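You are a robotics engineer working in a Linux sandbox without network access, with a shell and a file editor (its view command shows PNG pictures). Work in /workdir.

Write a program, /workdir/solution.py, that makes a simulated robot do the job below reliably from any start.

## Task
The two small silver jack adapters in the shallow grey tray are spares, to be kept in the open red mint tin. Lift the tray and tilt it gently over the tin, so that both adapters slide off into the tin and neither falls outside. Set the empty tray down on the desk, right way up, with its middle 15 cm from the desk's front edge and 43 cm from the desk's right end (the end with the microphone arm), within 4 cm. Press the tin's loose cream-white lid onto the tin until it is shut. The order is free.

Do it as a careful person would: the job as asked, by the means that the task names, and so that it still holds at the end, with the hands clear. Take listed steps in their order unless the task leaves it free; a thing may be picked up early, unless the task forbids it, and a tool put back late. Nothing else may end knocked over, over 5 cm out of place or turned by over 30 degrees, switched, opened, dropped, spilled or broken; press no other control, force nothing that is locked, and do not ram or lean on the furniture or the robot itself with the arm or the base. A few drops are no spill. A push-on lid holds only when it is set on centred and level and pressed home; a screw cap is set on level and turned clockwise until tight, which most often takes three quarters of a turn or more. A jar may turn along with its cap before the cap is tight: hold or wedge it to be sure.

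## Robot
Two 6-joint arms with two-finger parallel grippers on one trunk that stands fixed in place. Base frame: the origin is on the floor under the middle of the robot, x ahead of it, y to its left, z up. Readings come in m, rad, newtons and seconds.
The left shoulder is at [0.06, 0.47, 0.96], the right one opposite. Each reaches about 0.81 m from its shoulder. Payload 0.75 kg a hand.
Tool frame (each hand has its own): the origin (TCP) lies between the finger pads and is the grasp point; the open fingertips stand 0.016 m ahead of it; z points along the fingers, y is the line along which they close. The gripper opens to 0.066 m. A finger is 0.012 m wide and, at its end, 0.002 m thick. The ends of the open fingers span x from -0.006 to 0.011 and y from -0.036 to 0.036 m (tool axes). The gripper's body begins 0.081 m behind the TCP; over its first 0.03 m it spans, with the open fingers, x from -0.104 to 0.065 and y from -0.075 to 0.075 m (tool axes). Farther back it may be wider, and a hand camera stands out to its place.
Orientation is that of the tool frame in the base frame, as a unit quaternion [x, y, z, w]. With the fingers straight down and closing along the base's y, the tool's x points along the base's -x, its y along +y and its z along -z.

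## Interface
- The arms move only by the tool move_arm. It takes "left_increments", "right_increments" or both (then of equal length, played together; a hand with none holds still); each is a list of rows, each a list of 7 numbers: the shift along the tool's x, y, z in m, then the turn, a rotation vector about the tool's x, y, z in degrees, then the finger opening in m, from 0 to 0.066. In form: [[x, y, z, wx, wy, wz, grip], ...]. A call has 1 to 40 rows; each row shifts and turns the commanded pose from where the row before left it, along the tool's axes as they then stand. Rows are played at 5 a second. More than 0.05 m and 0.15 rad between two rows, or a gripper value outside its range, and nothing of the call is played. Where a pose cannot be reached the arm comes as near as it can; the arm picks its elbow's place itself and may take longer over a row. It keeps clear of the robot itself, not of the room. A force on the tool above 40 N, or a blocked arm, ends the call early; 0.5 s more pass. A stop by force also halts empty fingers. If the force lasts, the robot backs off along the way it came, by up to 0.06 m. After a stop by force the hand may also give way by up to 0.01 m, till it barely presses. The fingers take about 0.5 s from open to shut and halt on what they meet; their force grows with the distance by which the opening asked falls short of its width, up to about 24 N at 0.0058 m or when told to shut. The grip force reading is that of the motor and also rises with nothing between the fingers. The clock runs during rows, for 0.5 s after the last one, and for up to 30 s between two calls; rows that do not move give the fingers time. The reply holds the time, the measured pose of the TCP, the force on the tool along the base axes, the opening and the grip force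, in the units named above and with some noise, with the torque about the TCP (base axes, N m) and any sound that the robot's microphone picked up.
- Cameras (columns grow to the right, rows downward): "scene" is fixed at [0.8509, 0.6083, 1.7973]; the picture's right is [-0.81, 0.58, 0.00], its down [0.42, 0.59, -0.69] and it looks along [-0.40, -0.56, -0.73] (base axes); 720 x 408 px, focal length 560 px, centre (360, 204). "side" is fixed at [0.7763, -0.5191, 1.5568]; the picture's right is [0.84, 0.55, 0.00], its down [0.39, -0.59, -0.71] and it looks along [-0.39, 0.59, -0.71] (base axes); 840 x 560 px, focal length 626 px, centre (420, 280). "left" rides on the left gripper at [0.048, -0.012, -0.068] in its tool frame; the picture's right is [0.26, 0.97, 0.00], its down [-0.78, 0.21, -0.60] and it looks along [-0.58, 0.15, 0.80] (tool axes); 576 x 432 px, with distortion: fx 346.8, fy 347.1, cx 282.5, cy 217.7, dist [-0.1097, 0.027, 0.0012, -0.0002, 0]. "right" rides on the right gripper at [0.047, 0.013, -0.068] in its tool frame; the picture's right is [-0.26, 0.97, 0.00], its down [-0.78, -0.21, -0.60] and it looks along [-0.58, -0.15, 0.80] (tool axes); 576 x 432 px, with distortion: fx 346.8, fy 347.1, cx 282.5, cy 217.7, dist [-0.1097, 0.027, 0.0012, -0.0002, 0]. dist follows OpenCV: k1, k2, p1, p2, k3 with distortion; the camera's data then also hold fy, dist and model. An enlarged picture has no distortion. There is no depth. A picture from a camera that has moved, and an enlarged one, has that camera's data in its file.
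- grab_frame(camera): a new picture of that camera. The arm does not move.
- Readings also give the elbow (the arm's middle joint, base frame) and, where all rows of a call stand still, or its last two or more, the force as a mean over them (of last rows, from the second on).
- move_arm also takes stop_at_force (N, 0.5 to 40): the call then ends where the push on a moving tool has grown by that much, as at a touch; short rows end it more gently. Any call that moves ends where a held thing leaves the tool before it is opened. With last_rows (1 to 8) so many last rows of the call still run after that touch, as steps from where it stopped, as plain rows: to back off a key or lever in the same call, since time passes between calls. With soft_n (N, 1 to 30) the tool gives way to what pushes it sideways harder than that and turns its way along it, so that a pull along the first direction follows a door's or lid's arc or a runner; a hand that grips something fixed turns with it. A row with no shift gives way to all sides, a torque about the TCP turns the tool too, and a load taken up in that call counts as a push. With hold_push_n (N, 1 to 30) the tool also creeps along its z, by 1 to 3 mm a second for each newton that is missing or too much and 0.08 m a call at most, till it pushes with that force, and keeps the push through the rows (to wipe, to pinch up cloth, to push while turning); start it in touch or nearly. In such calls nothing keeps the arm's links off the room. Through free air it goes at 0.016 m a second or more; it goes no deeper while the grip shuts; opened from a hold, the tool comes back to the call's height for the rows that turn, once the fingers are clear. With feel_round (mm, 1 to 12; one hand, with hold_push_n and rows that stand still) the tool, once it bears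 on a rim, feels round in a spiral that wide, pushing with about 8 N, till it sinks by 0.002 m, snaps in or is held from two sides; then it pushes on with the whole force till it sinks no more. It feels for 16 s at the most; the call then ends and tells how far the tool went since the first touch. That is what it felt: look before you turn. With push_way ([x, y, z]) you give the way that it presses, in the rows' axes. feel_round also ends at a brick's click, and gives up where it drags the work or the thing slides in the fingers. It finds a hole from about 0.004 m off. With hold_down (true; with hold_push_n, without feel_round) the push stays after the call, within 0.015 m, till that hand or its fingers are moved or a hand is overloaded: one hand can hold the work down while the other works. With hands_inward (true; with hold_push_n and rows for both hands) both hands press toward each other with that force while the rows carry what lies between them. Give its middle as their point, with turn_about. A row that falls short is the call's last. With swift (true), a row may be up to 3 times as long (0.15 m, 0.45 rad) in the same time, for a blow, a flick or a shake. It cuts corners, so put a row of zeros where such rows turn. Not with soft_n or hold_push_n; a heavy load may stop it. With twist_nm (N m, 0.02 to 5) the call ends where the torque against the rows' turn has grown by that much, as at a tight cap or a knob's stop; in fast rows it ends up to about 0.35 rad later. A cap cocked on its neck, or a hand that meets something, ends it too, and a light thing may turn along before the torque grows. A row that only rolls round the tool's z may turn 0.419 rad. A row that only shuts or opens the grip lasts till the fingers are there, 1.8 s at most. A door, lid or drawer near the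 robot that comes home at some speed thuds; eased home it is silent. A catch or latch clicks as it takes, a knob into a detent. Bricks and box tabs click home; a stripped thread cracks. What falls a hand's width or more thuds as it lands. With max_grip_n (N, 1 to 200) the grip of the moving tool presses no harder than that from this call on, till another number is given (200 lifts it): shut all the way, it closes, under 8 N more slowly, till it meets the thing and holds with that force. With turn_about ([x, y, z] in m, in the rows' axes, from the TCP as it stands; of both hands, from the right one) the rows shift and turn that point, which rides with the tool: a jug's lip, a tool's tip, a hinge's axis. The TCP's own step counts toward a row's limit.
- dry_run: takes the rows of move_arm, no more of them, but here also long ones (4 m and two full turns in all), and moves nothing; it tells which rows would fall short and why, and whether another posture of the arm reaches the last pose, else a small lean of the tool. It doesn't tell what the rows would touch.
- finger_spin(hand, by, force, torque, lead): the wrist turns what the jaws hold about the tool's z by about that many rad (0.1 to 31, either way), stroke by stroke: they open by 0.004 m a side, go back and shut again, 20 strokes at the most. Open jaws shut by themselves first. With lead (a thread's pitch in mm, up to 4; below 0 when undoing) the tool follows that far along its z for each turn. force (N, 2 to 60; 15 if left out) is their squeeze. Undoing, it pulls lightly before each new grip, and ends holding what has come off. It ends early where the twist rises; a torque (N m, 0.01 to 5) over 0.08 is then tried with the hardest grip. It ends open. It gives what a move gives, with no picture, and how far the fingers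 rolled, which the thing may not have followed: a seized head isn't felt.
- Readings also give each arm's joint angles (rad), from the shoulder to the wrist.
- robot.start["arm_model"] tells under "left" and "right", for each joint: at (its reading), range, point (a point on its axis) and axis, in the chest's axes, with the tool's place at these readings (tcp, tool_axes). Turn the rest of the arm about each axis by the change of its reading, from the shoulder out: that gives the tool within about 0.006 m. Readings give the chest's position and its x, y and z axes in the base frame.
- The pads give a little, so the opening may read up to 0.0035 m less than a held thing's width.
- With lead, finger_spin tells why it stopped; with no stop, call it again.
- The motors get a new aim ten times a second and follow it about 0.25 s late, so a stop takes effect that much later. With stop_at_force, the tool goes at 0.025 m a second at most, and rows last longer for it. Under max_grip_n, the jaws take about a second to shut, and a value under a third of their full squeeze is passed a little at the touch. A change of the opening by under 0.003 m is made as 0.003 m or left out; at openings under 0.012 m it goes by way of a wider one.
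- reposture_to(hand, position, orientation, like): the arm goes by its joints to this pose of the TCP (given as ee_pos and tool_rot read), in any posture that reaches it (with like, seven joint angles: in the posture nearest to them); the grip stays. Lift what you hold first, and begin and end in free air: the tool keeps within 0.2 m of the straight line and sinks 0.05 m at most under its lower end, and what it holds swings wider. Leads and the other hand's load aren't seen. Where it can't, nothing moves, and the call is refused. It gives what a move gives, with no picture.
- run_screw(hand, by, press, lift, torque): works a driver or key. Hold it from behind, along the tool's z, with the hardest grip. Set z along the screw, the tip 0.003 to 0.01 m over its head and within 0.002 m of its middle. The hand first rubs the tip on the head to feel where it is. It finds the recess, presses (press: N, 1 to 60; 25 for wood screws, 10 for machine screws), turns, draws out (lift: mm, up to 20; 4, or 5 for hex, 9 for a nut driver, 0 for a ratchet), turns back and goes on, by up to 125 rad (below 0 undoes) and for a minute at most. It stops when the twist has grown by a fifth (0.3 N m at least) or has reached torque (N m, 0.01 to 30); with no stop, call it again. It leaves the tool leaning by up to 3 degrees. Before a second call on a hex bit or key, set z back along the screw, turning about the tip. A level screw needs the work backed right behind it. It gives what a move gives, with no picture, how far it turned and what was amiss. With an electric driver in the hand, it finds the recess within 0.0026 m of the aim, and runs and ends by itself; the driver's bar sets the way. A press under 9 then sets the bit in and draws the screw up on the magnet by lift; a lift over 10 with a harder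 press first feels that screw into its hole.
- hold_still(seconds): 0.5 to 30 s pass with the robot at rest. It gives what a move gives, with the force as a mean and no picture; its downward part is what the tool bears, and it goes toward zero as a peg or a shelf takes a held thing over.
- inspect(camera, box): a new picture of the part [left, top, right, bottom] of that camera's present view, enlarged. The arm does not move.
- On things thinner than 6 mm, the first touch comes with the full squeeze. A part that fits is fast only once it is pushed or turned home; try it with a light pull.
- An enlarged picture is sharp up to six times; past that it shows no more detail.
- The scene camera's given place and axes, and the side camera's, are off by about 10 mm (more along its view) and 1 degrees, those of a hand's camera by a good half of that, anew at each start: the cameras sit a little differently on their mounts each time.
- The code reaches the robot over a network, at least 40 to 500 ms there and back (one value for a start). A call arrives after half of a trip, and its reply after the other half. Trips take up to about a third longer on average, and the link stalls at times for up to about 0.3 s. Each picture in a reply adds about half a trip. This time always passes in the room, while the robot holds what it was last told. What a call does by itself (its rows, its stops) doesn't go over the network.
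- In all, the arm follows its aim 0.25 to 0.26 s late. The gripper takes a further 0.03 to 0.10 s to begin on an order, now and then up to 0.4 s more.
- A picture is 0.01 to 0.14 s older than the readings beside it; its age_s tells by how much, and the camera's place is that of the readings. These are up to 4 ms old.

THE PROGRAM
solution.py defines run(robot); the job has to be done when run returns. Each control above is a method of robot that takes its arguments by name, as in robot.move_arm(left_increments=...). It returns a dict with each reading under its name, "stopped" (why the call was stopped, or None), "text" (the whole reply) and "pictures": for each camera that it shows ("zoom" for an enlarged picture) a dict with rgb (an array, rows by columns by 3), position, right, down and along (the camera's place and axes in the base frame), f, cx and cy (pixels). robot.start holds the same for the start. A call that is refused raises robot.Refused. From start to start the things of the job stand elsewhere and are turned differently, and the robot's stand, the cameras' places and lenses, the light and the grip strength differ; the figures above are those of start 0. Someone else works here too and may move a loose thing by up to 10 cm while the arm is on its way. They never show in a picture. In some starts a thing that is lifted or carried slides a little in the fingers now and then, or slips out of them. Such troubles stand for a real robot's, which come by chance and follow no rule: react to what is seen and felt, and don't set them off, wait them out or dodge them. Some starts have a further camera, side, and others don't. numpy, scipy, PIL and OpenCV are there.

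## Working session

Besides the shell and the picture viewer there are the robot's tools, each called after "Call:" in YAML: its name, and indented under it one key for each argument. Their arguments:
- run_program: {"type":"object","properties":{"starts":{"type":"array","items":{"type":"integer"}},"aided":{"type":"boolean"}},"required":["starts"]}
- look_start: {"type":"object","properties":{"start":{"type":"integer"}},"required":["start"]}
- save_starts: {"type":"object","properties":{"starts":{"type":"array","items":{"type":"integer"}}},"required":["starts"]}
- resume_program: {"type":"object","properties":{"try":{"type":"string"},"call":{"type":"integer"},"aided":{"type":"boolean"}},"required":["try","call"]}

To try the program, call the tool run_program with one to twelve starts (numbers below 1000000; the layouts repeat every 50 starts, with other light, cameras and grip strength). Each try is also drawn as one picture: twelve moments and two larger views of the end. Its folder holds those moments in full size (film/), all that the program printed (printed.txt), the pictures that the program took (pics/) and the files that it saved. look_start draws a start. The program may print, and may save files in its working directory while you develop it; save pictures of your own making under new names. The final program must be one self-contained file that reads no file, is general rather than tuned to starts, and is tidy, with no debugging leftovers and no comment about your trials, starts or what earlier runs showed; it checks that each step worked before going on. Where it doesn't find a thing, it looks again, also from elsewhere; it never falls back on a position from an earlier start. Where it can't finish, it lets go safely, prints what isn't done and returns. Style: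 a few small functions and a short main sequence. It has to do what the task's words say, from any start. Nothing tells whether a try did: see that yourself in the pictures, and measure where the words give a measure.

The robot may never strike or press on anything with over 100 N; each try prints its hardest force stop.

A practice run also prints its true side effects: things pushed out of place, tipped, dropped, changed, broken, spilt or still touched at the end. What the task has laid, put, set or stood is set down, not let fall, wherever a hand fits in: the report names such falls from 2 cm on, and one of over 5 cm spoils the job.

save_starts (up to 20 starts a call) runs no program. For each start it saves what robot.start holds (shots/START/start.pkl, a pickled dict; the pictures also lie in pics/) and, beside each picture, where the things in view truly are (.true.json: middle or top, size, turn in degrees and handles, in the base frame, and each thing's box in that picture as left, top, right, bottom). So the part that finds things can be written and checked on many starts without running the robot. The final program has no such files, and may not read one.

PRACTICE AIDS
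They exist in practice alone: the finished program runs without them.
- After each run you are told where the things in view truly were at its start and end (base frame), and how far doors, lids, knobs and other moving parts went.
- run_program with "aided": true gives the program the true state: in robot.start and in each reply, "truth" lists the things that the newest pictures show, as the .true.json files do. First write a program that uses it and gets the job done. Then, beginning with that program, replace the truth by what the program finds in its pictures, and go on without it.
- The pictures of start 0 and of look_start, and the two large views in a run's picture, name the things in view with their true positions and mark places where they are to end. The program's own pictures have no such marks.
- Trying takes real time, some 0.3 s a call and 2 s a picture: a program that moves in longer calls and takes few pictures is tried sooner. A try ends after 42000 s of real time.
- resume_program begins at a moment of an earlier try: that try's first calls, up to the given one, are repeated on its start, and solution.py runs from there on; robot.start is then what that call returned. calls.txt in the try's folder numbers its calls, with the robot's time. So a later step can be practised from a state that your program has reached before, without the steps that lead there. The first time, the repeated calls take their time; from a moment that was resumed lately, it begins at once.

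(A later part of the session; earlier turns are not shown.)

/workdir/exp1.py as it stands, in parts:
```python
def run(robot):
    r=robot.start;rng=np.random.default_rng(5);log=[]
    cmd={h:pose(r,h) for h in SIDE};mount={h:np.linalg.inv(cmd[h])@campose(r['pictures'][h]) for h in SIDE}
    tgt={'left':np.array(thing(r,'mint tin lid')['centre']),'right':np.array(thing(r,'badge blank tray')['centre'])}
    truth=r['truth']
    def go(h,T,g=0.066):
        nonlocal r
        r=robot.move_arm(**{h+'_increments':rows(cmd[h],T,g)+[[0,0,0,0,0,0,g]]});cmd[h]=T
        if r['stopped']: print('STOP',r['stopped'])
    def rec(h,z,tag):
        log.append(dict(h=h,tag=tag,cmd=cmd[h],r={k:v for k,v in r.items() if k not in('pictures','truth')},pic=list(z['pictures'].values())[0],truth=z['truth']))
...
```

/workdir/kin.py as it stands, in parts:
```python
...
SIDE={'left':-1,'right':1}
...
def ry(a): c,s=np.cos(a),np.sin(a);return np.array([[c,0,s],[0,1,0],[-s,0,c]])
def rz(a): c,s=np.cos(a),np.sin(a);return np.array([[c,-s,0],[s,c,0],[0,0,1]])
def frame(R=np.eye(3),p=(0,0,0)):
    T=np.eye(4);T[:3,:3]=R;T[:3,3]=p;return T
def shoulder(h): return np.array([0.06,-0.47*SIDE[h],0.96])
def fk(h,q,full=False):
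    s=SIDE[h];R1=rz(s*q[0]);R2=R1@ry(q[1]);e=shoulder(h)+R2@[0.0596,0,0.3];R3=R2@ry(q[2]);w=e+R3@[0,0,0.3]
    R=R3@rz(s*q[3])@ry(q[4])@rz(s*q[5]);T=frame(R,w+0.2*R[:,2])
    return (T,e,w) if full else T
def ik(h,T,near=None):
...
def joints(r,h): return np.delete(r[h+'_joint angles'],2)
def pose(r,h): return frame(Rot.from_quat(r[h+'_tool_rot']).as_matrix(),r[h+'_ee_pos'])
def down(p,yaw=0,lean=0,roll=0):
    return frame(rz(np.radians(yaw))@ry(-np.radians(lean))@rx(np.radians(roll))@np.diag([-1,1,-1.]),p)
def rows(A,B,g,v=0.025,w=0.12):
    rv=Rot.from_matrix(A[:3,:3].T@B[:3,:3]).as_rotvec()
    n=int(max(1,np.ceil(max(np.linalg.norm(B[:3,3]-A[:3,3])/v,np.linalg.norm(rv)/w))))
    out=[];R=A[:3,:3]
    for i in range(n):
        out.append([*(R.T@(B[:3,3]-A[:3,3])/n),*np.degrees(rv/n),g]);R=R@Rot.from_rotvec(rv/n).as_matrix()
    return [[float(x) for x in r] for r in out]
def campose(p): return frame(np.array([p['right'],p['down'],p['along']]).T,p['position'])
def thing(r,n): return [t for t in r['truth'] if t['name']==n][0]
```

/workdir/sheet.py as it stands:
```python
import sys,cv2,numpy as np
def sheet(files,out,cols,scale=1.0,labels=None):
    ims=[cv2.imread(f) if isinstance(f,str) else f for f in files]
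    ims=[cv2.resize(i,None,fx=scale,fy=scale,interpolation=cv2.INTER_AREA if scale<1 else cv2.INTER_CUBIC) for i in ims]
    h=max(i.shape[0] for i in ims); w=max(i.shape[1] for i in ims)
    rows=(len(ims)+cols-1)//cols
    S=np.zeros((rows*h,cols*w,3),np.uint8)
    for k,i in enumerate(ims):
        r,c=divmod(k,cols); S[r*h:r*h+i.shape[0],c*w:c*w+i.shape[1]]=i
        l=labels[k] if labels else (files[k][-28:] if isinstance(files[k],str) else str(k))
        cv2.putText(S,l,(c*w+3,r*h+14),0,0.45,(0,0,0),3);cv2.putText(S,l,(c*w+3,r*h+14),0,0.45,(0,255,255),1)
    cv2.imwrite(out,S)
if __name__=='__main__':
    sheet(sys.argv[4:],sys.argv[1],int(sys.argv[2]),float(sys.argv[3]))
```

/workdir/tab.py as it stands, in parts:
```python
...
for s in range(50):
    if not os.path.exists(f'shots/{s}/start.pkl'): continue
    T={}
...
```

View /workdir/v/a.png

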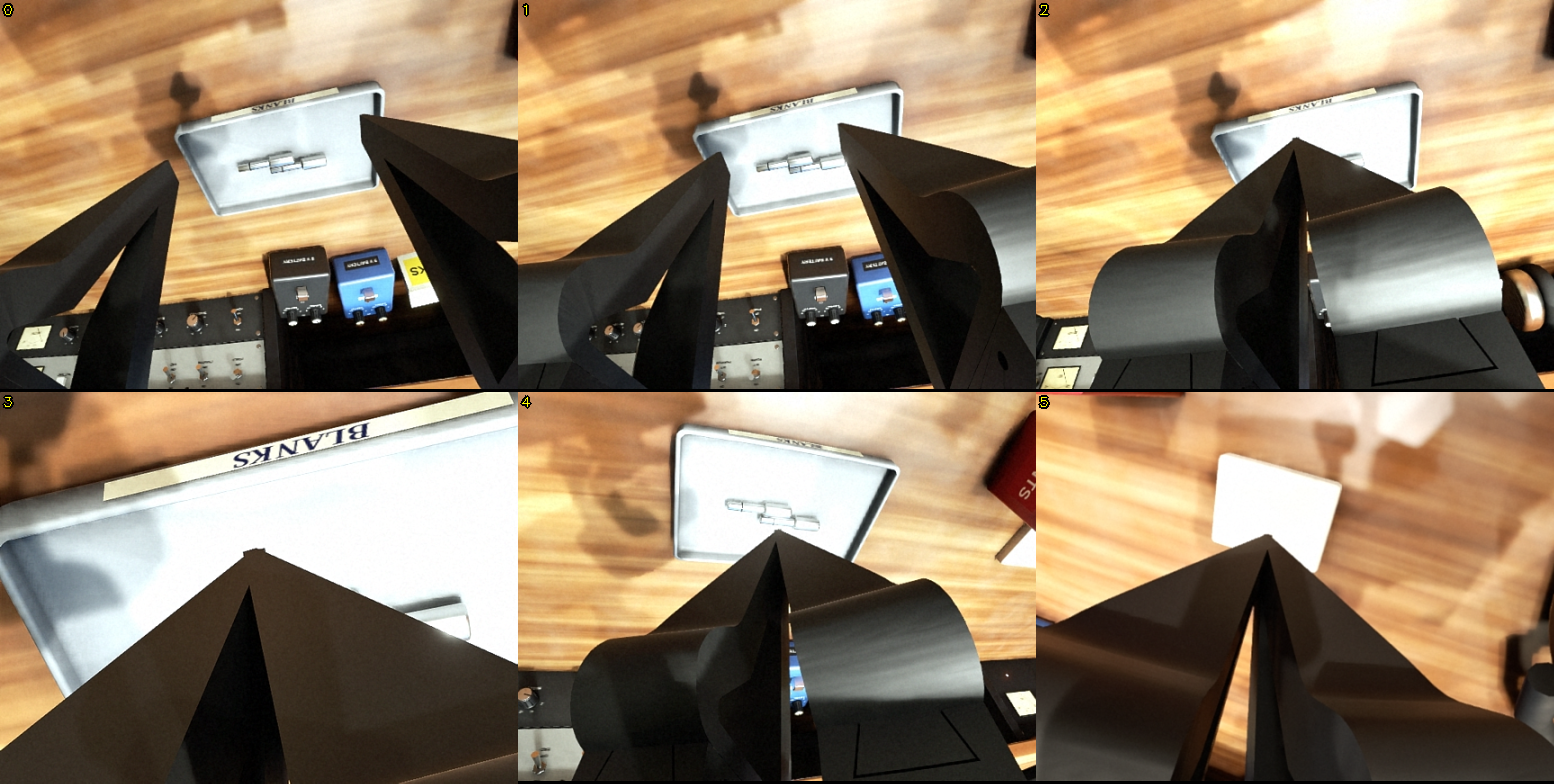

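```bash
cd /workdir; cat > vis.py <<'E'
from kin import *
import cv2
from scipy.ndimage import map_coordinates, gaussian_filter1d
inv=np.linalg.inv
def apply(T,P): return P@T[:3,:3].T+T[:3,3]
class View:
    def __init__(s,pic):
        s.rgb=cv2.GaussianBlur(pic['rgb'].astype(np.float32),(0,0),0.7);s.T=campose(pic)
        s.T[:3,:3]=Rot.from_matrix(s.T[:3,:3]).as_matrix()
        s.K=np.array([[pic['f'],0,pic['cx']],[0,pic.get('fy',pic['f']),pic['cy']],[0,0,1.]]);s.dist=np.array(pic.get('dist',np.zeros(5)),float)
    def pixels(s,P):
        x,y=P[...,0]/P[...,2],P[...,1]/P[...,2];k1,k2,p1,p2,_=s.dist;r=x*x+y*y;g=1+k1*r+k2*r*r
        return np.stack([(x*g+2*p1*x*y+p2*(r+2*x*x))*s.K[0,0]+s.K[0,2],(y*g+p1*(r+2*y*y)+2*p2*x*y)*s.K[1,1]+s.K[1,2]],-1)-0.5
    def rays(s,uv):
        n=cv2.undistortPoints(np.asarray(uv,float).reshape(-1,1,2)+0.5,s.K,s.dist)[:,0];return np.c_[n,np.ones(len(n))]
    def colours(s,uv):
        return cv2.remap(s.rgb,uv[...,0].astype(np.float32),uv[...,1].astype(np.float32),cv2.INTER_LINEAR,borderValue=(-1e3,)*3)
def ring(L,W,r,z):
    a=np.radians(np.concatenate([np.linspace(0,90,4)+90*k for k in range(4)]))
    c=np.repeat([[1,1],[-1,1],[-1,-1],[1,-1]],4,0)*[L/2-r,W/2-r]
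    return np.c_[c+r*np.c_[np.cos(a),np.sin(a)],np.full(16,z)]
def red(c): R,G,B=np.moveaxis(c,-1,0);return (R-1.6*G+0.6*np.minimum(B,G))/(R+25)
def pale(c): R,G,B=np.moveaxis(c,-1,0);return (B+2)/(R+25)
def blue(c): return np.log(np.maximum(c[...,2],0)+40)
MODELS=dict(
 tin=dict(pts=np.r_[ring(.065,.05,.003,0),ring(.065,.05,.003,.07)],f=red),
 tray=dict(pts=np.r_[ring(.15,.1,.005,0),ring(.15,.1,.005,.014)],f=pale),
 lid=dict(pts=ring(.068,.053,.003,.012),f=blue))
def outline(v,pts,T,step=3):
    P=apply(T,pts);h=cv2.convexHull((P[:,:2]/P[:,2:]).astype(np.float32),returnPoints=False)[:,0]
    A,B=pts[h],pts[np.roll(h,-1)];uv=v.pixels(P);n=np.round(np.minimum(np.linalg.norm(uv[h]-uv[np.roll(h,-1)],axis=1)/step,60)).astype(int)
    t=np.concatenate([(np.arange(k)+.5)/max(k,1) for k in n])[:,None];A,B=np.repeat(A,n,0),np.repeat(B,n,0)
    X=A+t*(B-A);d=v.pixels(apply(T,X+0.01*(B-A)))-v.pixels(apply(T,X));d/=np.linalg.norm(d,axis=1,keepdims=True)
    return X,np.c_[d[:,1],-d[:,0]]
def edges(v,f,uv,N,reach):
    s=np.arange(-reach-3,reach+3.1,0.5);C=v.colours(uv[:,None]+s[:,None]*N[:,None]);F=f(C)
    G=-gaussian_filter1d(F,1.5,axis=1,order=1,mode='nearest')*2;k=6+np.argmax(G[:,6:-6]*(1-0.4*(s[6:-6]/reach)**2),axis=1);i=np.arange(len(k))
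    a,b,c=G[i,k-1],G[i,k],G[i,k+1];d=s[k]+0.5*np.clip(0.5*(a-c)/np.minimum(a-2*b+c,-1e-9),-1,1)
    ok=(C.min((1,2))>-1)&(b>0.025)&(C[i,k+6].max(1)>50)
    return d,ok*np.clip(b/0.07,0,1)
def step(T,x): return T@frame(Rot.from_rotvec(x[3:]).as_matrix(),x[:3])
def fit(v,name,T,reaches=(12,8,5,3,3),sig=(0.03,0.15),pts=None):
    m=MODELS[name];pts=m['pts'] if pts is None else pts;T0=T;x=np.zeros(6);prior=np.diag(np.repeat(1/np.array(sig)**2,3))
    for reach in reaches:
        X,N=outline(v,pts,step(T0,x));uv=v.pixels(apply(step(T0,x),X));d,w0=edges(v,m['f'],uv,N,reach);E=uv+d[:,None]*N
        res=lambda x:((v.pixels(apply(step(T0,x),X))-E)*N).sum(1)
        for _ in range(5):
            r=res(x);J=np.array([(res(x+1e-5*e)-r)/1e-5 for e in np.eye(6)]).T
            w=w0/(1+(r/(0.25*reach))**2)**2/(0.5*reach)**2
            H=J.T@(J*w[:,None])+prior;x=x-np.linalg.solve(H,J.T@(w*r)+prior@x)
    r=res(x);good=(np.abs(r)<1.2)&(w0>0)
    return step(T0,x),dict(support=good.mean(),rms=np.sqrt(np.mean(r[good]**2)) if good.any() else 9,E=E,good=good,w=w0,H=H)
def objframe(t): return frame(rz(np.radians(t['yaw'])),np.array(t['centre'])-[0,0,t['size'][2]/2])
def draw(v,items,scale=2,crop=True):
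    im=cv2.resize(np.clip(v.rgb,0,255).astype(np.uint8)[:,:,::-1],None,fx=scale,fy=scale,interpolation=cv2.INTER_CUBIC);allp=[]
    for name,T,info in items:
        X,N=outline(v,MODELS[name]['pts'],T,4);uv=v.pixels(apply(T,X));allp.append(uv)
        for p in uv: cv2.circle(im,tuple(np.round((p+.5)*scale-.5).astype(int)),0,(255,0,0),1)
        if info:
            for p,g,w in zip(info['E'],info['good'],info['w']):
                if w>0: cv2.circle(im,tuple(np.round((p+.5)*scale-.5).astype(int)),1 if not g else 0,(0,200,0) if g else (255,0,255),1)
    if crop and allp:
        a=np.concatenate(allp)*scale;x0,y0=np.maximum(a.min(0)-25,0).astype(int);x1,y1=(a.max(0)+25).astype(int);im=im[y0:y1,x0:x1]
    return im
E
cat > t2.py <<'E'
from vis import *
from sheet import sheet
import sys
ims=[];out=[]
for s in (5,13,18):
  D=pickle.load(open(f'runs/004_start{s}/data.pkl','rb'))
  for i,e in enumerate(D['log']):
    if e['tag']!='pose': continue
    h=e['h'];v=View(e['pic']);name,full=('tray','badge blank tray') if h=='right' else ('lid','mint tin lid')
    O=objframe(thing(D,full));T0=inv(v.T)@O
    best=None
    for dx in(-.015,0,.015):
      for dy in(-.015,0,.015):
        T,info=fit(v,name,frame(p=(dx,dy,0))@T0,reaches=(20,12,8,5,3,3))
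        if best is None or info['support']>best[1]['support']: best=T,info
    T,info=best;C=O@inv(T);P=pose(e['r'],h);Pt=C@inv(v.T)@P;Er=inv(P)@Pt
    out.append(dict(s=s,h=h,q=joints(e['r'],h),P=P,Pt=Pt,C=C,Cr=v.T,sup=info['support'],H=info['H'],T=T,O=O))
    if s==int(sys.argv[1]):
        print(s,i,h[0],'sup %.2f rms %.2f'%(info['support'],info['rms']),'base mm',np.round(1000*(Pt[:3,3]-P[:3,3]),1),'deg',Rot.from_matrix(Pt[:3,:3]@P[:3,:3].T).as_rotvec(degrees=True).round(1),'tool deg',Rot.from_matrix(Er[:3,:3]).as_rotvec(degrees=True).round(1))
        if i%4==0: ims.append(draw(v,[(name,T,info)]))
pickle.dump(out,open('cal.pkl','wb'))
sheet(ims,'v/a.png',3,1)
E
python3 t2.py 5
```

```text
5 5 r sup 0.43 rms 0.15 base mm [-4.6 -1.9  2.7] deg [-2.  -0.7 -0.2] tool deg [ 0.9  1.9 -0.3]
5 6 r sup 0.67 rms 0.19 base mm [1.1 6.6 5.7] deg [ 0.1 -0.7  0. ] tool deg [-0.4 -0.6  0.1]
5 7 r sup 0.54 rms 0.36 base mm [-14.2   0.5   3.6] deg [-2.1 -0.6 -1. ] tool deg [ 2.3  0.7 -0.4]
5 8 r sup 0.70 rms 0.46 base mm [-12.3  12.9   7.1] deg [-3.8 -2.4 -0.9] tool deg [ 4.5 -0.6 -0.2]
5 9 r sup 0.38 rms 0.16 base mm [-2.3  5.3  5.7] deg [-2.2 -1.1 -0.4] tool deg [2.3 0.8 0.7]
5 10 r sup 0.51 rms 0.27 base mm [-12.    1.7   5.6] deg [-1.9 -1.  -1.2] tool deg [ 2.1  1.3 -0.1]
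5 11 r sup 0.65 rms 0.35 base mm [-7.4  4.1  4.6] deg [ 0.2 -1.9  0.1] tool deg [ 1.  -1.6  0. ]
5 12 r sup 0.69 rms 0.38 base mm [-10.8   7.3   3.1] deg [ 0.3 -1.5  0.6] tool deg [ 0.2 -1.6 -0.5]
5 13 r sup 0.42 rms 0.16 base mm [-0.8  1.3  6.6] deg [-2.2  0.1 -0.3] tool deg [0.3 2.2 0.3]
5 14 r sup 0.76 rms 0.37 base mm [-13.4   9.9   1.7] deg [ 0.2 -1.1  0.6] tool deg [-0.1 -1.1 -0.5]
5 15 r sup 0.66 rms 0.20 base mm [-5.5  5.4  7.3] deg [ 1.3 -0.7  0.7] tool deg [-1.6 -0.4 -0.1]
5 16 r sup 0.45 rms 0.13 base mm [ 5.2 -2.5  2. ] deg [-2.1  0.8 -0.2] tool deg [-1.2  1.5  1.2]
5 17 r sup 0.41 rms 0.35 base mm [-8.4 -1.   5.6] deg [-2.3 -0.5 -0.7] tool deg [ 1.4  2.  -0.1]
5 18 r sup 0.47 rms 0.39 base mm [-6.2  4.8  4. ] deg [-1.6 -2.7  0.2] tool deg [2.9 1.4 0. ]
5 19 r sup 0.39 rms 0.26 base mm [-2.3 -2.9 10.5] deg [-2.3  2.5 -0.5] tool deg [-1.9  2.7  1.2]
5 20 r sup 0.69 rms 0.25 base mm [-3.1  3.2  6. ] deg [ 0.7 -0.7  0.3] tool deg [-0.7 -0.8 -0.2]
5 26 l sup 0.65 rms 0.12 base mm [ 0.4 -5.8 -2.2] deg [-2.6 -1.1  0.2] tool deg [-1.1 -2.6 -0.1]
5 27 l sup 0.71 rms 0.22 base mm [ 7.  -3.9 -0.6] deg [-1.4  2.5  0.4] tool deg [ 0.1  2.8 -0.6]
5 28 l sup 0.77 rms 0.10 base mm [ 2.5 -6.8 -0.3] deg [-2.  -0.9  0.6] tool deg [-1.1 -1.9 -0.2]
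5 29 l sup 0.63 rms 0.23 base mm [ 5.8 -6.6 -2.5] deg [-3.   0.5 -0.2] tool deg [ 0.5 -3.  -0.3]
5 30 l sup 0.75 rms 0.24 base mm [18.6 -3.6 -5.8] deg [-4.8  1.2 -0.9] tool deg [ 3.9 -3.2 -0.7]
5 31 l sup 0.77 rms 0.31 base mm [ 7.4  3.6 -4.8] deg [-5.4  1.5  0.5] tool deg [ 5.4  1.3 -0.6]
5 32 l sup 0.78 rms 0.21 base mm [ 1.1 -4.4  1.8] deg [-2.5  0.9 -0.2] tool deg [ 2.5 -0.2 -0.8]
5 33 l sup 0.83 rms 0.14 base mm [ 3.2 -2.8  1.9] deg [-2.7 -0.4  0.2] tool deg [ 2.1 -1.6 -1. ]
5 34 l sup 0.89 rms 0.18 base mm [-0.8 -3.8  1.8] deg [-2.1  1.4 -0.3] tool deg [ 2.   1.4 -0.9]
5 35 l sup 0.82 rms 0.28 base mm [ 9.1 -2.9 -1.7] deg [-3.1  3.   0.2] tool deg [ 4.3 -0.  -0.4]
5 36 l sup 0.67 rms 0.10 base mm [-1.9 -1.9 -1.6] deg [-2.4 -0.1 -0.5] tool deg [ 2.3  0.8 -0. ]
5 37 l sup 0.78 rms 0.10 base mm [-2.1 -2.  -2.1] deg [-2.2 -0.3 -0.4] tool deg [ 2.1  0.8 -0.2]
5 38 l sup 0.75 rms 0.21 base mm [ 8.  -5.4 -4.2] deg [-3.6  0.   0.1] tool deg [ 1.1 -3.4 -0.4]
5 39 l sup 0.85 rms 0.22 base mm [11.3 -2.1 -2.6] deg [-3.6  2.8 -0.2] tool deg [ 4.3 -1.4  0.2]
5 40 l sup 0.71 rms 0.21 base mm [ 9.5 -4.4 -3.8] deg [-3.9  0.9 -0.1] tool deg [ 2.5 -3.1 -0.5]
5 41 l sup 0.76 rms 0.20 base mm [-1.4 -4.  -0.5] deg [-1.2 -1.1  1. ] tool deg [ 1.7 -0.5 -0.5]
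```

View /workdir/v/a.png

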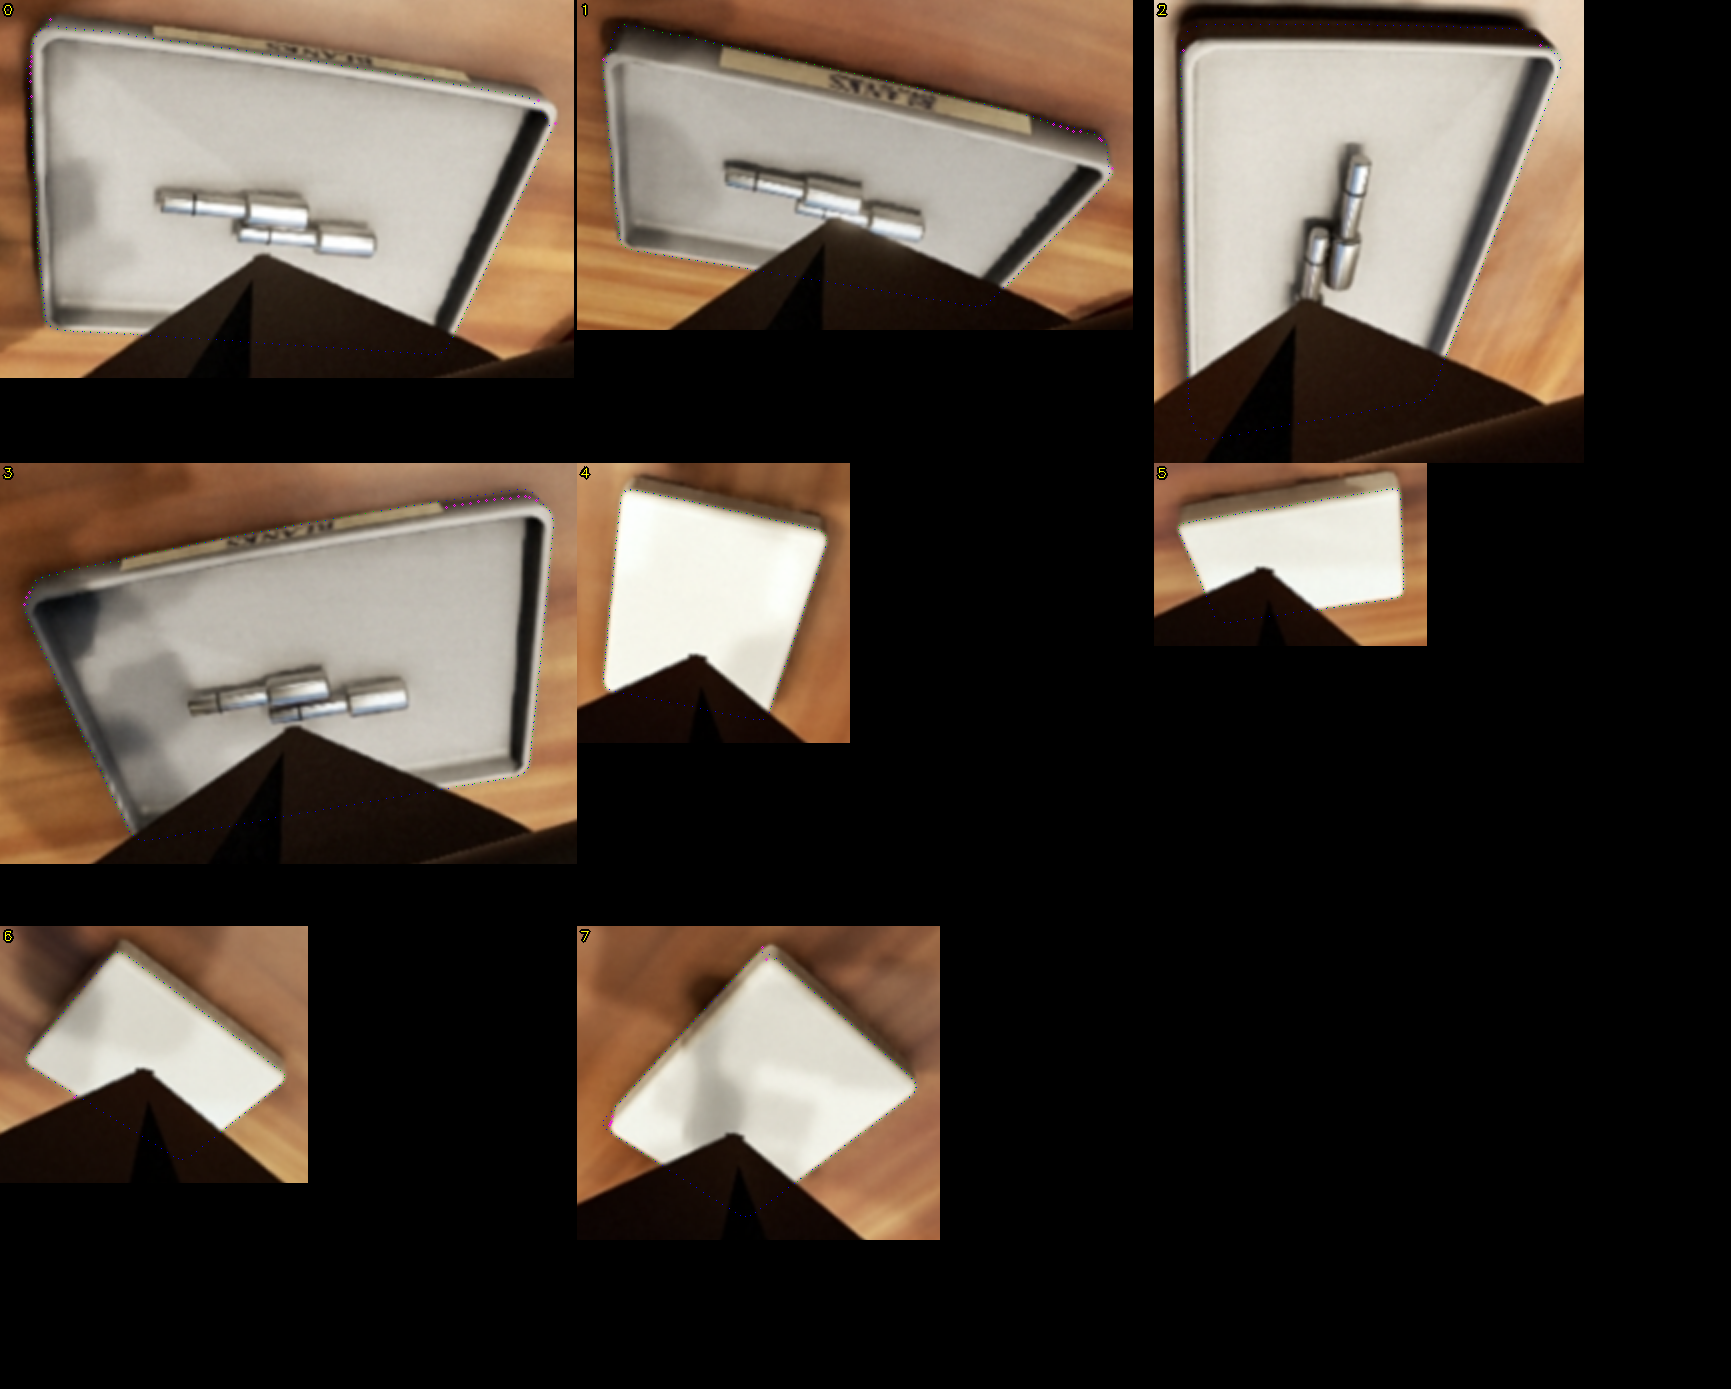

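```bash
cd /workdir; sed -i "s/tray=dict(pts=np.r_\[ring(.15,.1,.005,0),ring(.15,.1,.005,.014)\],f=pale)/tray=dict(pts=ring(.1496,.0996,.005,.0137),f=blue)/" vis.py; python3 t2.py 13 | cut -c1-130 | head -0; cat > t3.py <<'E'
from vis import *
from scipy.optimize import least_squares
D=pickle.load(open('cal.pkl','rb'))
def torques(h,q,m=(0.8,0.6,0.9)):
    s=SIDE[h];T,e,w=fk(h,q,True);S=shoulder(h);R1=rz(s*q[0]);R3=R1@ry(q[1]+q[2]);R4=R3@rz(s*q[3])
    ax=[np.array([0,0,s]),R1[:,1],R1[:,1],s*R3[:,2],R4[:,1],s*T[:3,2]];pt=[S,S,e,w,w,w]
    cs=[(S+e)/2,(e+w)/2,w+0.08*T[:3,2]];first=[0,0,1,2,2,2]
    return np.array([sum(ax[j]@np.cross(cs[k]-pt[j],[0,0,-9.8*m[k]]) for k in range(first[j],3)) for j in range(6)])
for s in (5,13,18):
  for h in SIDE:
    L=[d for d in D if d['s']==s and d['h']==h and d['sup']>0.45]
    for d in L: d['tau']=torques(h,d['q'])
    for mode in('off','comp','play'):
        def res(x,raw=False):
            out=[]
            for d in L:
                dq=x[:6].copy()
                if mode=='comp': dq+=x[12:18]*d['tau']/np.array([1,5,3,.5,.5,.5])
                if mode=='play': dq+=x[12:18]*np.tanh(d['tau']/0.05)
                C=step(fk(h,d['q']+dq)@inv(fk(h,d['q']))@d['Cr'],x[6:12]);E=inv(d['T'])@inv(C)@d['O']
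                e=np.r_[E[:3,3],Rot.from_matrix(E[:3,:3]).as_rotvec()]
                Cov=inv(d['H'])*4+np.diag([.0005**2]*3+[.003**2]*3)
                out.append(e if raw else np.linalg.cholesky(inv(Cov)).T@e)
            return np.array(out) if raw else np.r_[np.concatenate(out),x[:6]/0.03,x[6:9]/0.004,x[9:12]/0.007,x[12:]/0.03]
        o=least_squares(res,np.zeros(18),loss='soft_l1');x=o.x;e=res(x,True)
        print(s,h,len(L),mode,'cost %.0f'%o.cost,'mm',(1000*e[:,:3].std(0)).round(1),'deg',np.degrees(e[:,3:].std(0)).round(2),'off',np.degrees(x[:6]).round(1),'k',np.degrees(x[12:]).round(1),'cam',(1000*x[6:9]).round(1),np.degrees(x[9:12]).round(1))
E
python3 t3.py
```

```text
5 left 16 off cost 37 mm [1.3 2.3 1.8] deg [1.52 1.03 0.35] off [ 0.1  1.5 -1.9  1.1 -0.   0.4] k [0. 0. 0. 0. 0. 0.] cam [ 6.3  2.8 -0.8] [-0.1 -1.2 -0.7]
5 left 16 comp cost 32 mm [1.4 1.9 1.9] deg [1.45 1.03 0.38] off [ 0.1  1.5 -2.   1.2 -0.5  0.3] k [-0.  -0.2  0.7 -0.4 -1.3  0. ] cam [ 5.9  4.  -1.6] [-0.  -1.  -0.6]
5 left 16 play cost 34 mm [1.3 2.2 1.8] deg [1.54 1.02 0.34] off [ 0.1  0.6 -0.7  1.2 -0.2  0.4] k [-0.   0.6 -0.7 -0.  -0.3  0. ] cam [ 6.5  2.7 -0.4] [-0.2 -1.2 -0.6]
5 right 13 off cost 34 mm [0.3 4.2 0.7] deg [0.78 0.45 0.43] off [ 0.5  0.   0.1 -1.1 -0.9  0.8] k [0. 0. 0. 0. 0. 0.] cam [ 4.9  2.6 -4.8] [ 0.6 -0.4 -0.2]
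5 right 13 comp cost 33 mm [0.3 4.2 0.8] deg [0.78 0.43 0.43] off [ 0.5 -0.2  0.2 -1.1 -0.9  0.8] k [-0.   0.1  0.   0.1 -0.   0. ] cam [ 4.8  2.6 -4.4] [ 0.6 -0.4 -0.2]
5 right 13 play cost 34 mm [0.3 4.2 0.7] deg [0.78 0.44 0.43] off [ 0.5 -0.   0.1 -1.1 -0.9  0.8] k [ 0.  -0.   0.1  0.   0.   0. ] cam [ 4.9  2.4 -4.6] [ 0.6 -0.4 -0.2]
13 left 16 off cost 33 mm [1.2 2.1 1.9] deg [1.8  0.86 0.35] off [-0.7  0.6 -0.6  2.1 -0.3 -2.2] k [0. 0. 0. 0. 0. 0.] cam [ 1.9  9.4 -3.7] [-0.1 -0.4 -0.1]
13 left 16 comp cost 26 mm [1.3 1.7 1.9] deg [1.79 0.83 0.4 ] off [-0.7  1.3 -0.8  2.1 -0.4 -2.2] k [-0.  -0.2  0.1 -0.6 -1.2  0. ] cam [ 1.1 11.9 -6.5] [-0.1 -0.2 -0.1]
13 left 16 play cost 28 mm [1.3 1.9 2. ] deg [1.8  0.85 0.38] off [-0.7  0.3 -0.2  2.1 -0.5 -2.2] k [-0.   0.3 -0.2 -0.1 -0.2  0. ] cam [ 1.3 10.5 -4.9] [-0.2 -0.2 -0.1]
13 right 11 off cost 82 mm [4.1 3.9 4.7] deg [1.52 1.34 0.79] off [ 0.  -0.3  0.3 -0.4 -1.  -1.3] k [0. 0. 0. 0. 0. 0.] cam [-4.9  3.2  2.6] [ 0.1 -0.2 -0.2]
13 right 11 comp cost 76 mm [4.  3.5 4.6] deg [1.5  1.33 0.8 ] off [-0.2  0.4 -2.4 -0.2 -1.1 -1.5] k [-0.  -0.5  2.4 -0.2  0.8  0. ] cam [-3.7  4.   1.5] [ 0.1 -0.2 -0.2]
13 right 11 play cost 74 mm [4.1 4.  4.7] deg [1.54 1.26 0.79] off [ 0.1 -0.1  0.1 -0.5 -1.5 -1.1] k [-0.  -0.1  0.1 -0.1  0.6  0. ] cam [-5.8  3.6  2.1] [ 0.2 -0.2 -0.2]
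18 left 16 off cost 56 mm [1.5 1.9 2.3] deg [1.98 1.57 0.67] off [ 0.8  0.3 -0.4 -2.7  0.1 -2.3] k [0. 0. 0. 0. 0. 0.] cam [ 7.4  0.  10.6] [0.8 0.  0.1]
18 left 16 comp cost 51 mm [1.7 1.7 2. ] deg [2.11 1.46 0.69] off [ 0.8  2.1 -1.1 -2.8  0.3 -2.1] k [ 0.  -0.6 -0.  -1.  -0.8  0. ] cam [7.3 3.3 5.5] [0.7 0.  0.1]
18 left 16 play cost 53 mm [1.7 1.9 2.4] deg [2.09 1.51 0.7 ] off [ 0.7  0.5 -0.4 -2.7  0.1 -2.3] k [ 0.   0.5 -0.4 -0.2 -0.1  0. ] cam [7.4 2.3 7.2] [ 0.7 -0.   0.1]
18 right 16 off cost 168 mm [2.1 4.2 5.9] deg [2.38 1.27 0.66] off [ 0.2 -0.7  0.2 -1.3  0.3 -0.2] k [0. 0. 0. 0. 0. 0.] cam [-2.3  1.5 -5.3] [ 0.5 -0.3 -0.2]
18 right 16 comp cost 147 mm [2.7 3.6 5.4] deg [2.38 1.24 0.6 ] off [ 0.2  1.6 -4.6 -1.3  0.8 -0.3] k [ 0.  -1.6  4.1  0.4 -2.5  0. ] cam [-2.4  2.  -5.5] [ 0.1 -0.2 -0.2]
18 right 16 play cost 166 mm [2.4 4.1 6. ] deg [2.38 1.28 0.67] off [ 0.1 -0.5  0.2 -1.2  0.4 -0.4] k [ 0.  -0.5  0.2  0.  -0.3  0. ] cam [-1.8  1.1 -4. ] [ 0.5 -0.3 -0.2]
```

```bash
cd /workdir; cat > t1.py <<'E'
from vis import *
from sheet import sheet
ims=[]
D=pickle.load(open('runs/004_start18/data.pkl','rb'));L=D['log']
for i in (0,21):
    im=L[i]['pic']['rgb'][100:290,110:480,::-1];im=(255*(im/255.)**0.5).astype(np.uint8);ims.append(im)
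sheet(ims,'v/a.png',1,2.6)
E
python3 t1.py
```

```text
(no output)
```

View /workdir/v/a.png

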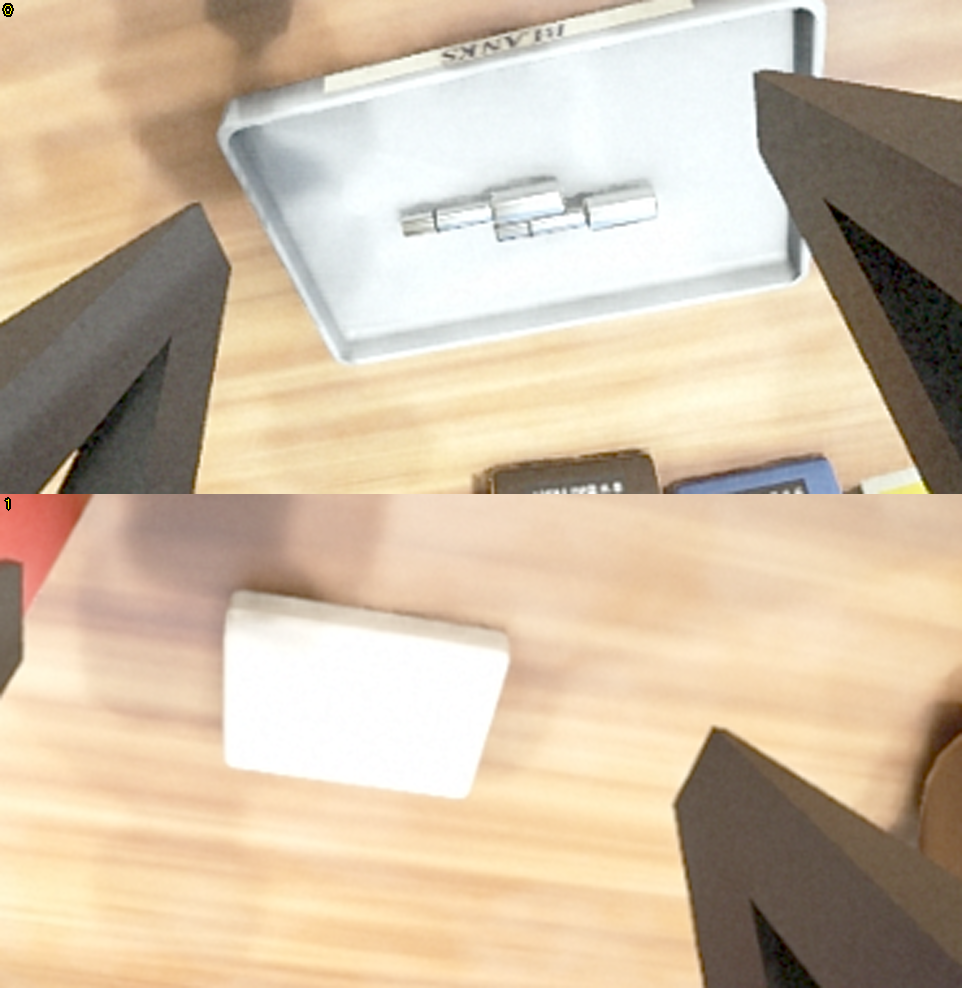

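```bash
cd /workdir; cat > t4.py <<'E'
from vis import *
import os
from scipy.optimize import least_squares
from scipy.sparse import lil_matrix
def dark(c): return -np.log(np.maximum(c[...,0],0)+40)
def segs(p,w):
    xa,ya,x1,x2,xb,yb,zt,y0=p;out=[]
    for s in(1,-1):
        P=np.array([[xa,ya,-.02],[x1,.002,0],[x1,0,0],[x2,0,0],[xb,yb,-.02]])+[0,w/2+y0,zt];P[:,1]*=s
        for a,b,n in((0,1,14),(2,3,8),(3,4,14)):
            t=np.linspace(.12,.88,n)[:,None];out.append((P[a]+t*(P[b]-P[a]),np.tile(s*(P[b]-P[a]),(n,1))))
    return np.concatenate([o[0] for o in out]),np.concatenate([o[1] for o in out])
def proj(v,T,X,Dv):
    uv=v.pixels(apply(T,X));d=v.pixels(apply(T,X+0.01*Dv))-uv;d/=np.linalg.norm(d,axis=1,keepdims=True);return uv,np.c_[-d[:,1],d[:,0]]
groups=[]
for s in range(40):
    if os.path.exists(f'shots/{s}/start.pkl'):
        d=pickle.load(open(f'shots/{s}/start.pkl','rb'))
        for h in SIDE: v=View(d['pictures'][h]);groups.append((s,h,inv(v.T)@pose(d,h),[(v,0.066)]))
for s in (5,13,18):
    L=pickle.load(open(f'runs/004_start{s}/data.pkl','rb'))['log']
    for g in groups:
        if g[0]==s: g[3].extend((View(e['pic']),e['r'][e['h']+'_width']) for e in L if e['h']==g[1] and e['tag']=='fingers' and e['r'][e['h']+'_width']>0.01)
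p=np.array([.012,.010,.006,-.006,-.012,0,.016,0]);xs=[]
for s,h,T,vs in groups:
    v,w=vs[0];X,Dv=segs(p,w);best=(-9,)
    for dx in np.arange(-.012,.0121,.0015):
      for dy in np.arange(-.012,.0121,.0015):
        for dz in np.arange(-.012,.0121,.004):
            uv,N=proj(v,frame(p=(dx,dy,dz))@T,X,Dv);sc=np.mean(dark(v.colours((uv-4*N)[None]))-dark(v.colours((uv+4*N)[None])))
            if sc>best[0]: best=(sc,dx,dy,dz)
    xs.append([*best[1:],0,0,0])
xs=np.array(xs)
def TT(x,T): return frame(Rot.from_rotvec(x[3:]).as_matrix(),x[:3])@T
for reach in(10,6,4,3):
    obs=[]
    for gi,((s,h,T,vs),x) in enumerate(zip(groups,xs)):
        for v,w in vs:
            uv,N=proj(v,TT(x,T),*segs(p,w));d,wt=edges(v,dark,uv,N,reach);obs.append((gi,v,w,uv+d[:,None]*N,N,wt))
    def res(z):
        p=z[:8];xs=z[8:].reshape(-1,6);out=[]
        for gi,v,w,E,N,wt in obs: out.append(((v.pixels(apply(TT(xs[gi],groups[gi][2]),segs(p,w)[0]))-E)*N).sum(1)*wt/(0.3*reach))
        return np.r_[np.concatenate(out),(xs/([.0035]*3+[.007]*3)).ravel()/3]
    n=72;S=lil_matrix((len(obs)*n+xs.size,8+xs.size))
    for k,o in enumerate(obs): S[k*n:k*n+n,:8]=1;S[k*n:k*n+n,8+6*o[0]:14+6*o[0]]=1
    for k in range(xs.size): S[len(obs)*n+k,8+k]=1
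    o=least_squares(res,np.r_[p,xs.ravel()],jac_sparsity=S,loss='cauchy',x_scale='jac',max_nfev=40);p=o.x[:8];xs=o.x[8:].reshape(-1,6)
    r=o.fun[:len(obs)*n].reshape(-1,n)*0.3*reach
    print(reach,p*1000,'med',np.median(np.abs(r[r!=0])),'mean',xs.mean(0)*1000,'sd',xs.std(0)*1000,'max',np.abs(xs).max(0)*1000)
print(np.round(np.median(r,0),1));print(np.round(np.sqrt(np.mean(np.minimum(r**2,4),1)),1))
for g,x in zip(groups,xs):
    if g[0] in(5,13,18): print(g[:2],x*1000)
E
time python3 t4.py
```

```text
10 [ 11.1232   7.9171   6.2344  -3.6435 -11.3545   2.1714  17.9803  -0.2603] med 0.4729581506493551 mean [-0.8302 -0.3177 -1.1021  0.5728  0.4455 -3.1468] sd [ 4.176   3.9479  6.7709  5.3673  2.7495 10.1877] max [11.9114 11.3836 15.7317 18.5036  7.2786 38.2293]
6 [ 11.0102   8.7309   6.1823  -3.4215 -11.0637   2.1864  18.6818  -0.3059] med 0.24575436479428303 mean [-0.8156 -0.3852 -0.59    1.1195  0.6237 -2.569 ] sd [ 4.1582  3.9058  6.9264  7.31    3.3078 12.5367] max [11.6092 11.0897 16.1578 23.0799  9.6789 42.8268]
4 [ 10.8295   9.1958   6.1794  -3.4161 -10.8822   2.1026  18.8189  -0.2221] med 0.19550758504770308 mean [-0.8104 -0.3759 -0.3904  1.0519  0.5999 -2.442 ] sd [ 4.1516  3.9178  6.9896  7.1793  3.384  12.9141] max [11.4779 11.1034 16.0413 22.9559  9.6087 42.0848]
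3 [ 10.7274   9.4679   6.1755  -3.4389 -10.78     2.0498  18.9253  -0.1535] med 0.17185651411385178 mean [-0.8094 -0.376  -0.2609  1.0704  0.5604 -2.4834] sd [ 4.15    3.9278  7.0065  6.9904  3.4212 13.2641] max [11.4114 11.0845 15.9527 22.5889  9.4973 45.9704]
[ 0.   0.   0.   0.  -0.   0.   0.  -0.   0.   0.   0.   0.   0.   0.   0.   0.1  0.   0.   0.  -0.  -0.  -0.   0.   0.  -0.  -0.  -0.  -0.   0.   0.  -0.   0.  -0.  -0.   0.   0.   0.   0.   0.1
  0.   0.   0.   0.   0.   0.   0.   0.   0.   0.   0.1  0.   0.   0.  -0.   0.  -0.  -0.  -0.1 -0.  -0.  -0.   0.   0.  -0.   0.  -0.  -0.  -0.  -0.  -0.   0.   0. ]
[0.6 0.2 0.7 0.3 0.5 0.2 0.7 0.3 0.9 0.5 0.4 0.3 0.3 0.5 0.3 0.4 0.3 0.6 0.8 0.1 0.2 0.2 0.3 0.7 0.4 0.3 0.6 0.6 0.3 0.3 0.2 0.3 0.3 0.3 0.3 0.5 0.3 0.3 0.3 0.5 0.9 0.3 0.2 0.2 0.4 0.3 0.2 0.7 0.6
 0.4 0.4 0.4 0.4 0.4 0.2 0.4 0.2 0.2 0.2 0.3 0.6 0.1 0.3 0.4 0.2 0.2 1.1 0.3 0.2 0.9 0.5 0.2 0.3 0.1 0.7 0.2 0.2 0.2 0.6 0.7 0.6 0.2 1.  0.2 0.5 0.2 0.5 0.2 0.2 0.1 1.1 0.6 0.9 0.2 0.4 0.2]
(5, 'left') [-2.8382  2.0953 -9.3744 -4.7153  4.6928 -4.7909]
(5, 'right') [ -3.3048  -1.542    0.245   -1.5963  -1.9576 -14.4986]
(13, 'left') [ 0.1813 -8.2023 -3.067  -2.9369  3.7351 -9.662 ]
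(13, 'right') [ 4.5678 -4.1066 -6.0132 16.4047 -0.1099 -1.0913]
(18, 'left') [ -7.6245   0.7497 -13.3776 -22.5889  -1.7707  -1.495 ]
(18, 'right') [ 4.322  -0.9954  6.5439  9.0426 -1.7422 -0.844 ]
real	0m53.348s
user	0m52.782s
sys	0m0.519s
```

```bash
cd /workdir; cat > exp2.py <<'E'
def run(robot):
    r=robot.start;h='left';cmd=pose(r,h);rng=np.random.default_rng(1)
    def go(T,g=0.066,still=0):
        nonlocal r,cmd
        r=robot.move_arm(**{h+'_increments':rows(cmd,T,g)+[[0,0,0,0,0,0,g]]*still});cmd=T
    go(down([0.26,0.16,0.95],0,20));T0=down([0.42,0.1,0.93],0,10);go(T0,still=1)
    q0=ik(h,T0);log=[]
    for k in [0]*2+list(range(1,7))+list(range(5,-7,-1))+[-6]*3+list(range(-5,1)):
        go(fk(h,q0+np.radians(0.3*k)*np.array([1,-1,1,1,1,1])));log.append((r['time_s'],k*0.3,*(np.degrees(ik(h,pose(r,h))-q0)*np.array([1,-1,1,1,1,1]))))
    pickle.dump(log,open('d.pkl','wb'))
E
cat kin.py exp2.py > solution.py
```

```text
(no output)
```

Call:
run_program:
  starts: [1,5]

```text
start 1: the program ran to its end; ended at 27 s after 31 calls; force stops 0; side effects: none; picture: runs/005_start1/film.png
truly, at the start (base frame, m): badge blank tray middle [0.5, -0.13, 0.807], turned -90.0 degrees; mint tin middle [0.579, 0.003, 0.835], turned 19.0 degrees; jack adapter middle [0.5, -0.146, 0.809], turned -90.0 degrees; jack adapter middle [0.509, -0.121, 0.809], turned -90.0 degrees; studio desk top [0.52, 0.04, 0.8], turned -90.0 degrees; microphone boom middle [0.522, -0.286, 1.223], turned to 45.0 degrees (shut -5.0, open 45.0); mint tin lid middle [0.5, 0.15, 0.806], turned -90.0 degrees
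truly, at the end (base frame, m): badge blank tray middle [0.5, -0.13, 0.807], turned -90.0 degrees; mint tin middle [0.579, 0.003, 0.835], turned 19.0 degrees; jack adapter middle [0.5, -0.146, 0.809], turned -90.0 degrees; jack adapter middle [0.509, -0.121, 0.809], turned -90.0 degrees; studio desk top [0.52, 0.04, 0.8], turned -90.0 degrees; mint tin lid middle [0.5, 0.15, 0.806], turned -90.0 degrees; right alt key middle [0.367, 0.084, 0.678], slid to -0.0 (shut 0.0, open 0.002); right control key middle [0.367, 0.054, 0.678], slid to -0.0 (shut 0.0, open 0.002); computer keyboard middle [0.409, 0.12, 0.667], turned -90.0 degrees; space bar middle [0.367, 0.16, 0.678], slid to -0.0 (shut 0.0, open 0.002); left arrow key middle [0.367, -0.002, 0.678], slid to -0.0 (shut 0.0, open 0.002); down arrow key middle [0.367, -0.022, 0.678], slid to -0.0 (shut 0.0, open 0.002); function key middle [0.367, 0.232, 0.678], slid to -0.0 (shut 0.0, open 0.002); right arrow key middle [0.367, -0.041, 0.678], slid to -0.0 (shut 0.0, open 0.002); left alt key middle [0.367, 0.257, 0.678], slid to -0.0 (shut 0.0, open 0.002); headphones middle [0.521, 0.394, 0.842], turned -70.0 degrees
truly, parts that move: microphone boom turns from -5 (shut) to 45 (open) degrees: 45 at the start, 45 to 45 on the way, 45 at the end; space bar slides from 0 (shut) to 2 (open) mm: -0 at the start, -0 to -0 on the way, -0 at the end; right alt key slides from 0 (shut) to 2 (open) mm: -0 at the start, -0 to -0 on the way, -0 at the end; function key slides from 0 (shut) to 2 (open) mm: -0 at the start, -0 to -0 on the way, -0 at the end; left alt key slides from 0 (shut) to 2 (open) mm: -0 at the start, -0 to -0 on the way, -0 at the end; right control key slides from 0 (shut) to 2 (open) mm: -0 at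 the start, -0 to -0 on the way, -0 at the end; left control key slides from 0 (shut) to 2 (open) mm: -0 at the start, -0 to -0 on the way, -0 at the end; left arrow key slides from 0 (shut) to 2 (open) mm: -0 at the start, -0 to -0 on the way, -0 at the end

start 5: the program ran to its end; ended at 27 s after 31 calls; force stops 0; side effects: none; picture: runs/005_start5/film.png
truly, at the start (base frame, m): badge blank tray middle [0.5, -0.18, 0.807], turned -90.0 degrees; mint tin middle [0.564, -0.014, 0.835], turned 71.0 degrees; jack adapter middle [0.5, -0.196, 0.809], turned -90.0 degrees; jack adapter middle [0.509, -0.171, 0.809], turned -90.0 degrees; studio desk top [0.52, -0.01, 0.8], turned -90.0 degrees; microphone boom middle [0.522, -0.336, 1.223], turned to 45.0 degrees (shut -5.0, open 45.0); mint tin lid middle [0.5, 0.1, 0.806], turned -90.0 degrees; headphones middle [0.521, 0.344, 0.842], turned -70.0 degrees
truly, at the end (base frame, m): badge blank tray middle [0.5, -0.18, 0.807], turned -90.0 degrees; mint tin middle [0.564, -0.014, 0.835], turned 71.0 degrees; jack adapter middle [0.5, -0.196, 0.809], turned -90.0 degrees; jack adapter middle [0.509, -0.171, 0.809], turned -90.0 degrees; studio desk top [0.52, -0.01, 0.8], turned -90.0 degrees; mint tin lid middle [0.5, 0.1, 0.806], turned -90.0 degrees; space bar middle [0.367, 0.11, 0.678], slid to -0.0 (shut 0.0, open 0.002); computer keyboard middle [0.409, 0.07, 0.667], turned -90.0 degrees; right alt key middle [0.367, 0.034, 0.678], slid to -0.0 (shut 0.0, open 0.002); headphones middle [0.521, 0.344, 0.842], turned -70.0 degrees; function key middle [0.367, 0.182, 0.678], slid to -0.0 (shut 0.0, open 0.002); right control key middle [0.367, 0.004, 0.678], slid to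 -0.0 (shut 0.0, open 0.002); left alt key middle [0.367, 0.207, 0.678], slid to -0.0 (shut 0.0, open 0.002); microphone boom middle [0.522, -0.336, 1.223], turned to 45.0 degrees (shut -5.0, open 45.0); left control key middle [0.367, 0.236, 0.678], slid to -0.0 (shut 0.0, open 0.002); left arrow key middle [0.367, -0.052, 0.678], slid to -0.0 (shut 0.0, open 0.002)
truly, parts that move: microphone boom turns from -5 (shut) to 45 (open) degrees: 45 at the start, 45 to 45 on the way, 45 at the end; function key slides from 0 (shut) to 2 (open) mm: -0 at the start, -0 to -0 on the way, -0 at the end; space bar slides from 0 (shut) to 2 (open) mm: -0 at the start, -0 to -0 on the way, -0 at the end; left alt key slides from 0 (shut) to 2 (open) mm: -0 at the start, -0 to -0 on the way, -0 at the end; left control key slides from 0 (shut) to 2 (open) mm: -0 at the start, -0 to -0 on the way, -0 at the end; right alt key slides from 0 (shut) to 2 (open) mm: -0 at the start, -0 to -0 on the way, -0 at the end; right control key slides from 0 (shut) to 2 (open) mm: -0 at the start, -0 to -0 on the way, -0 at the end; left arrow key slides from 0 (shut) to 2 (open) mm: -0 at the start, -0 to -0 on the way, -0 at the end
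```

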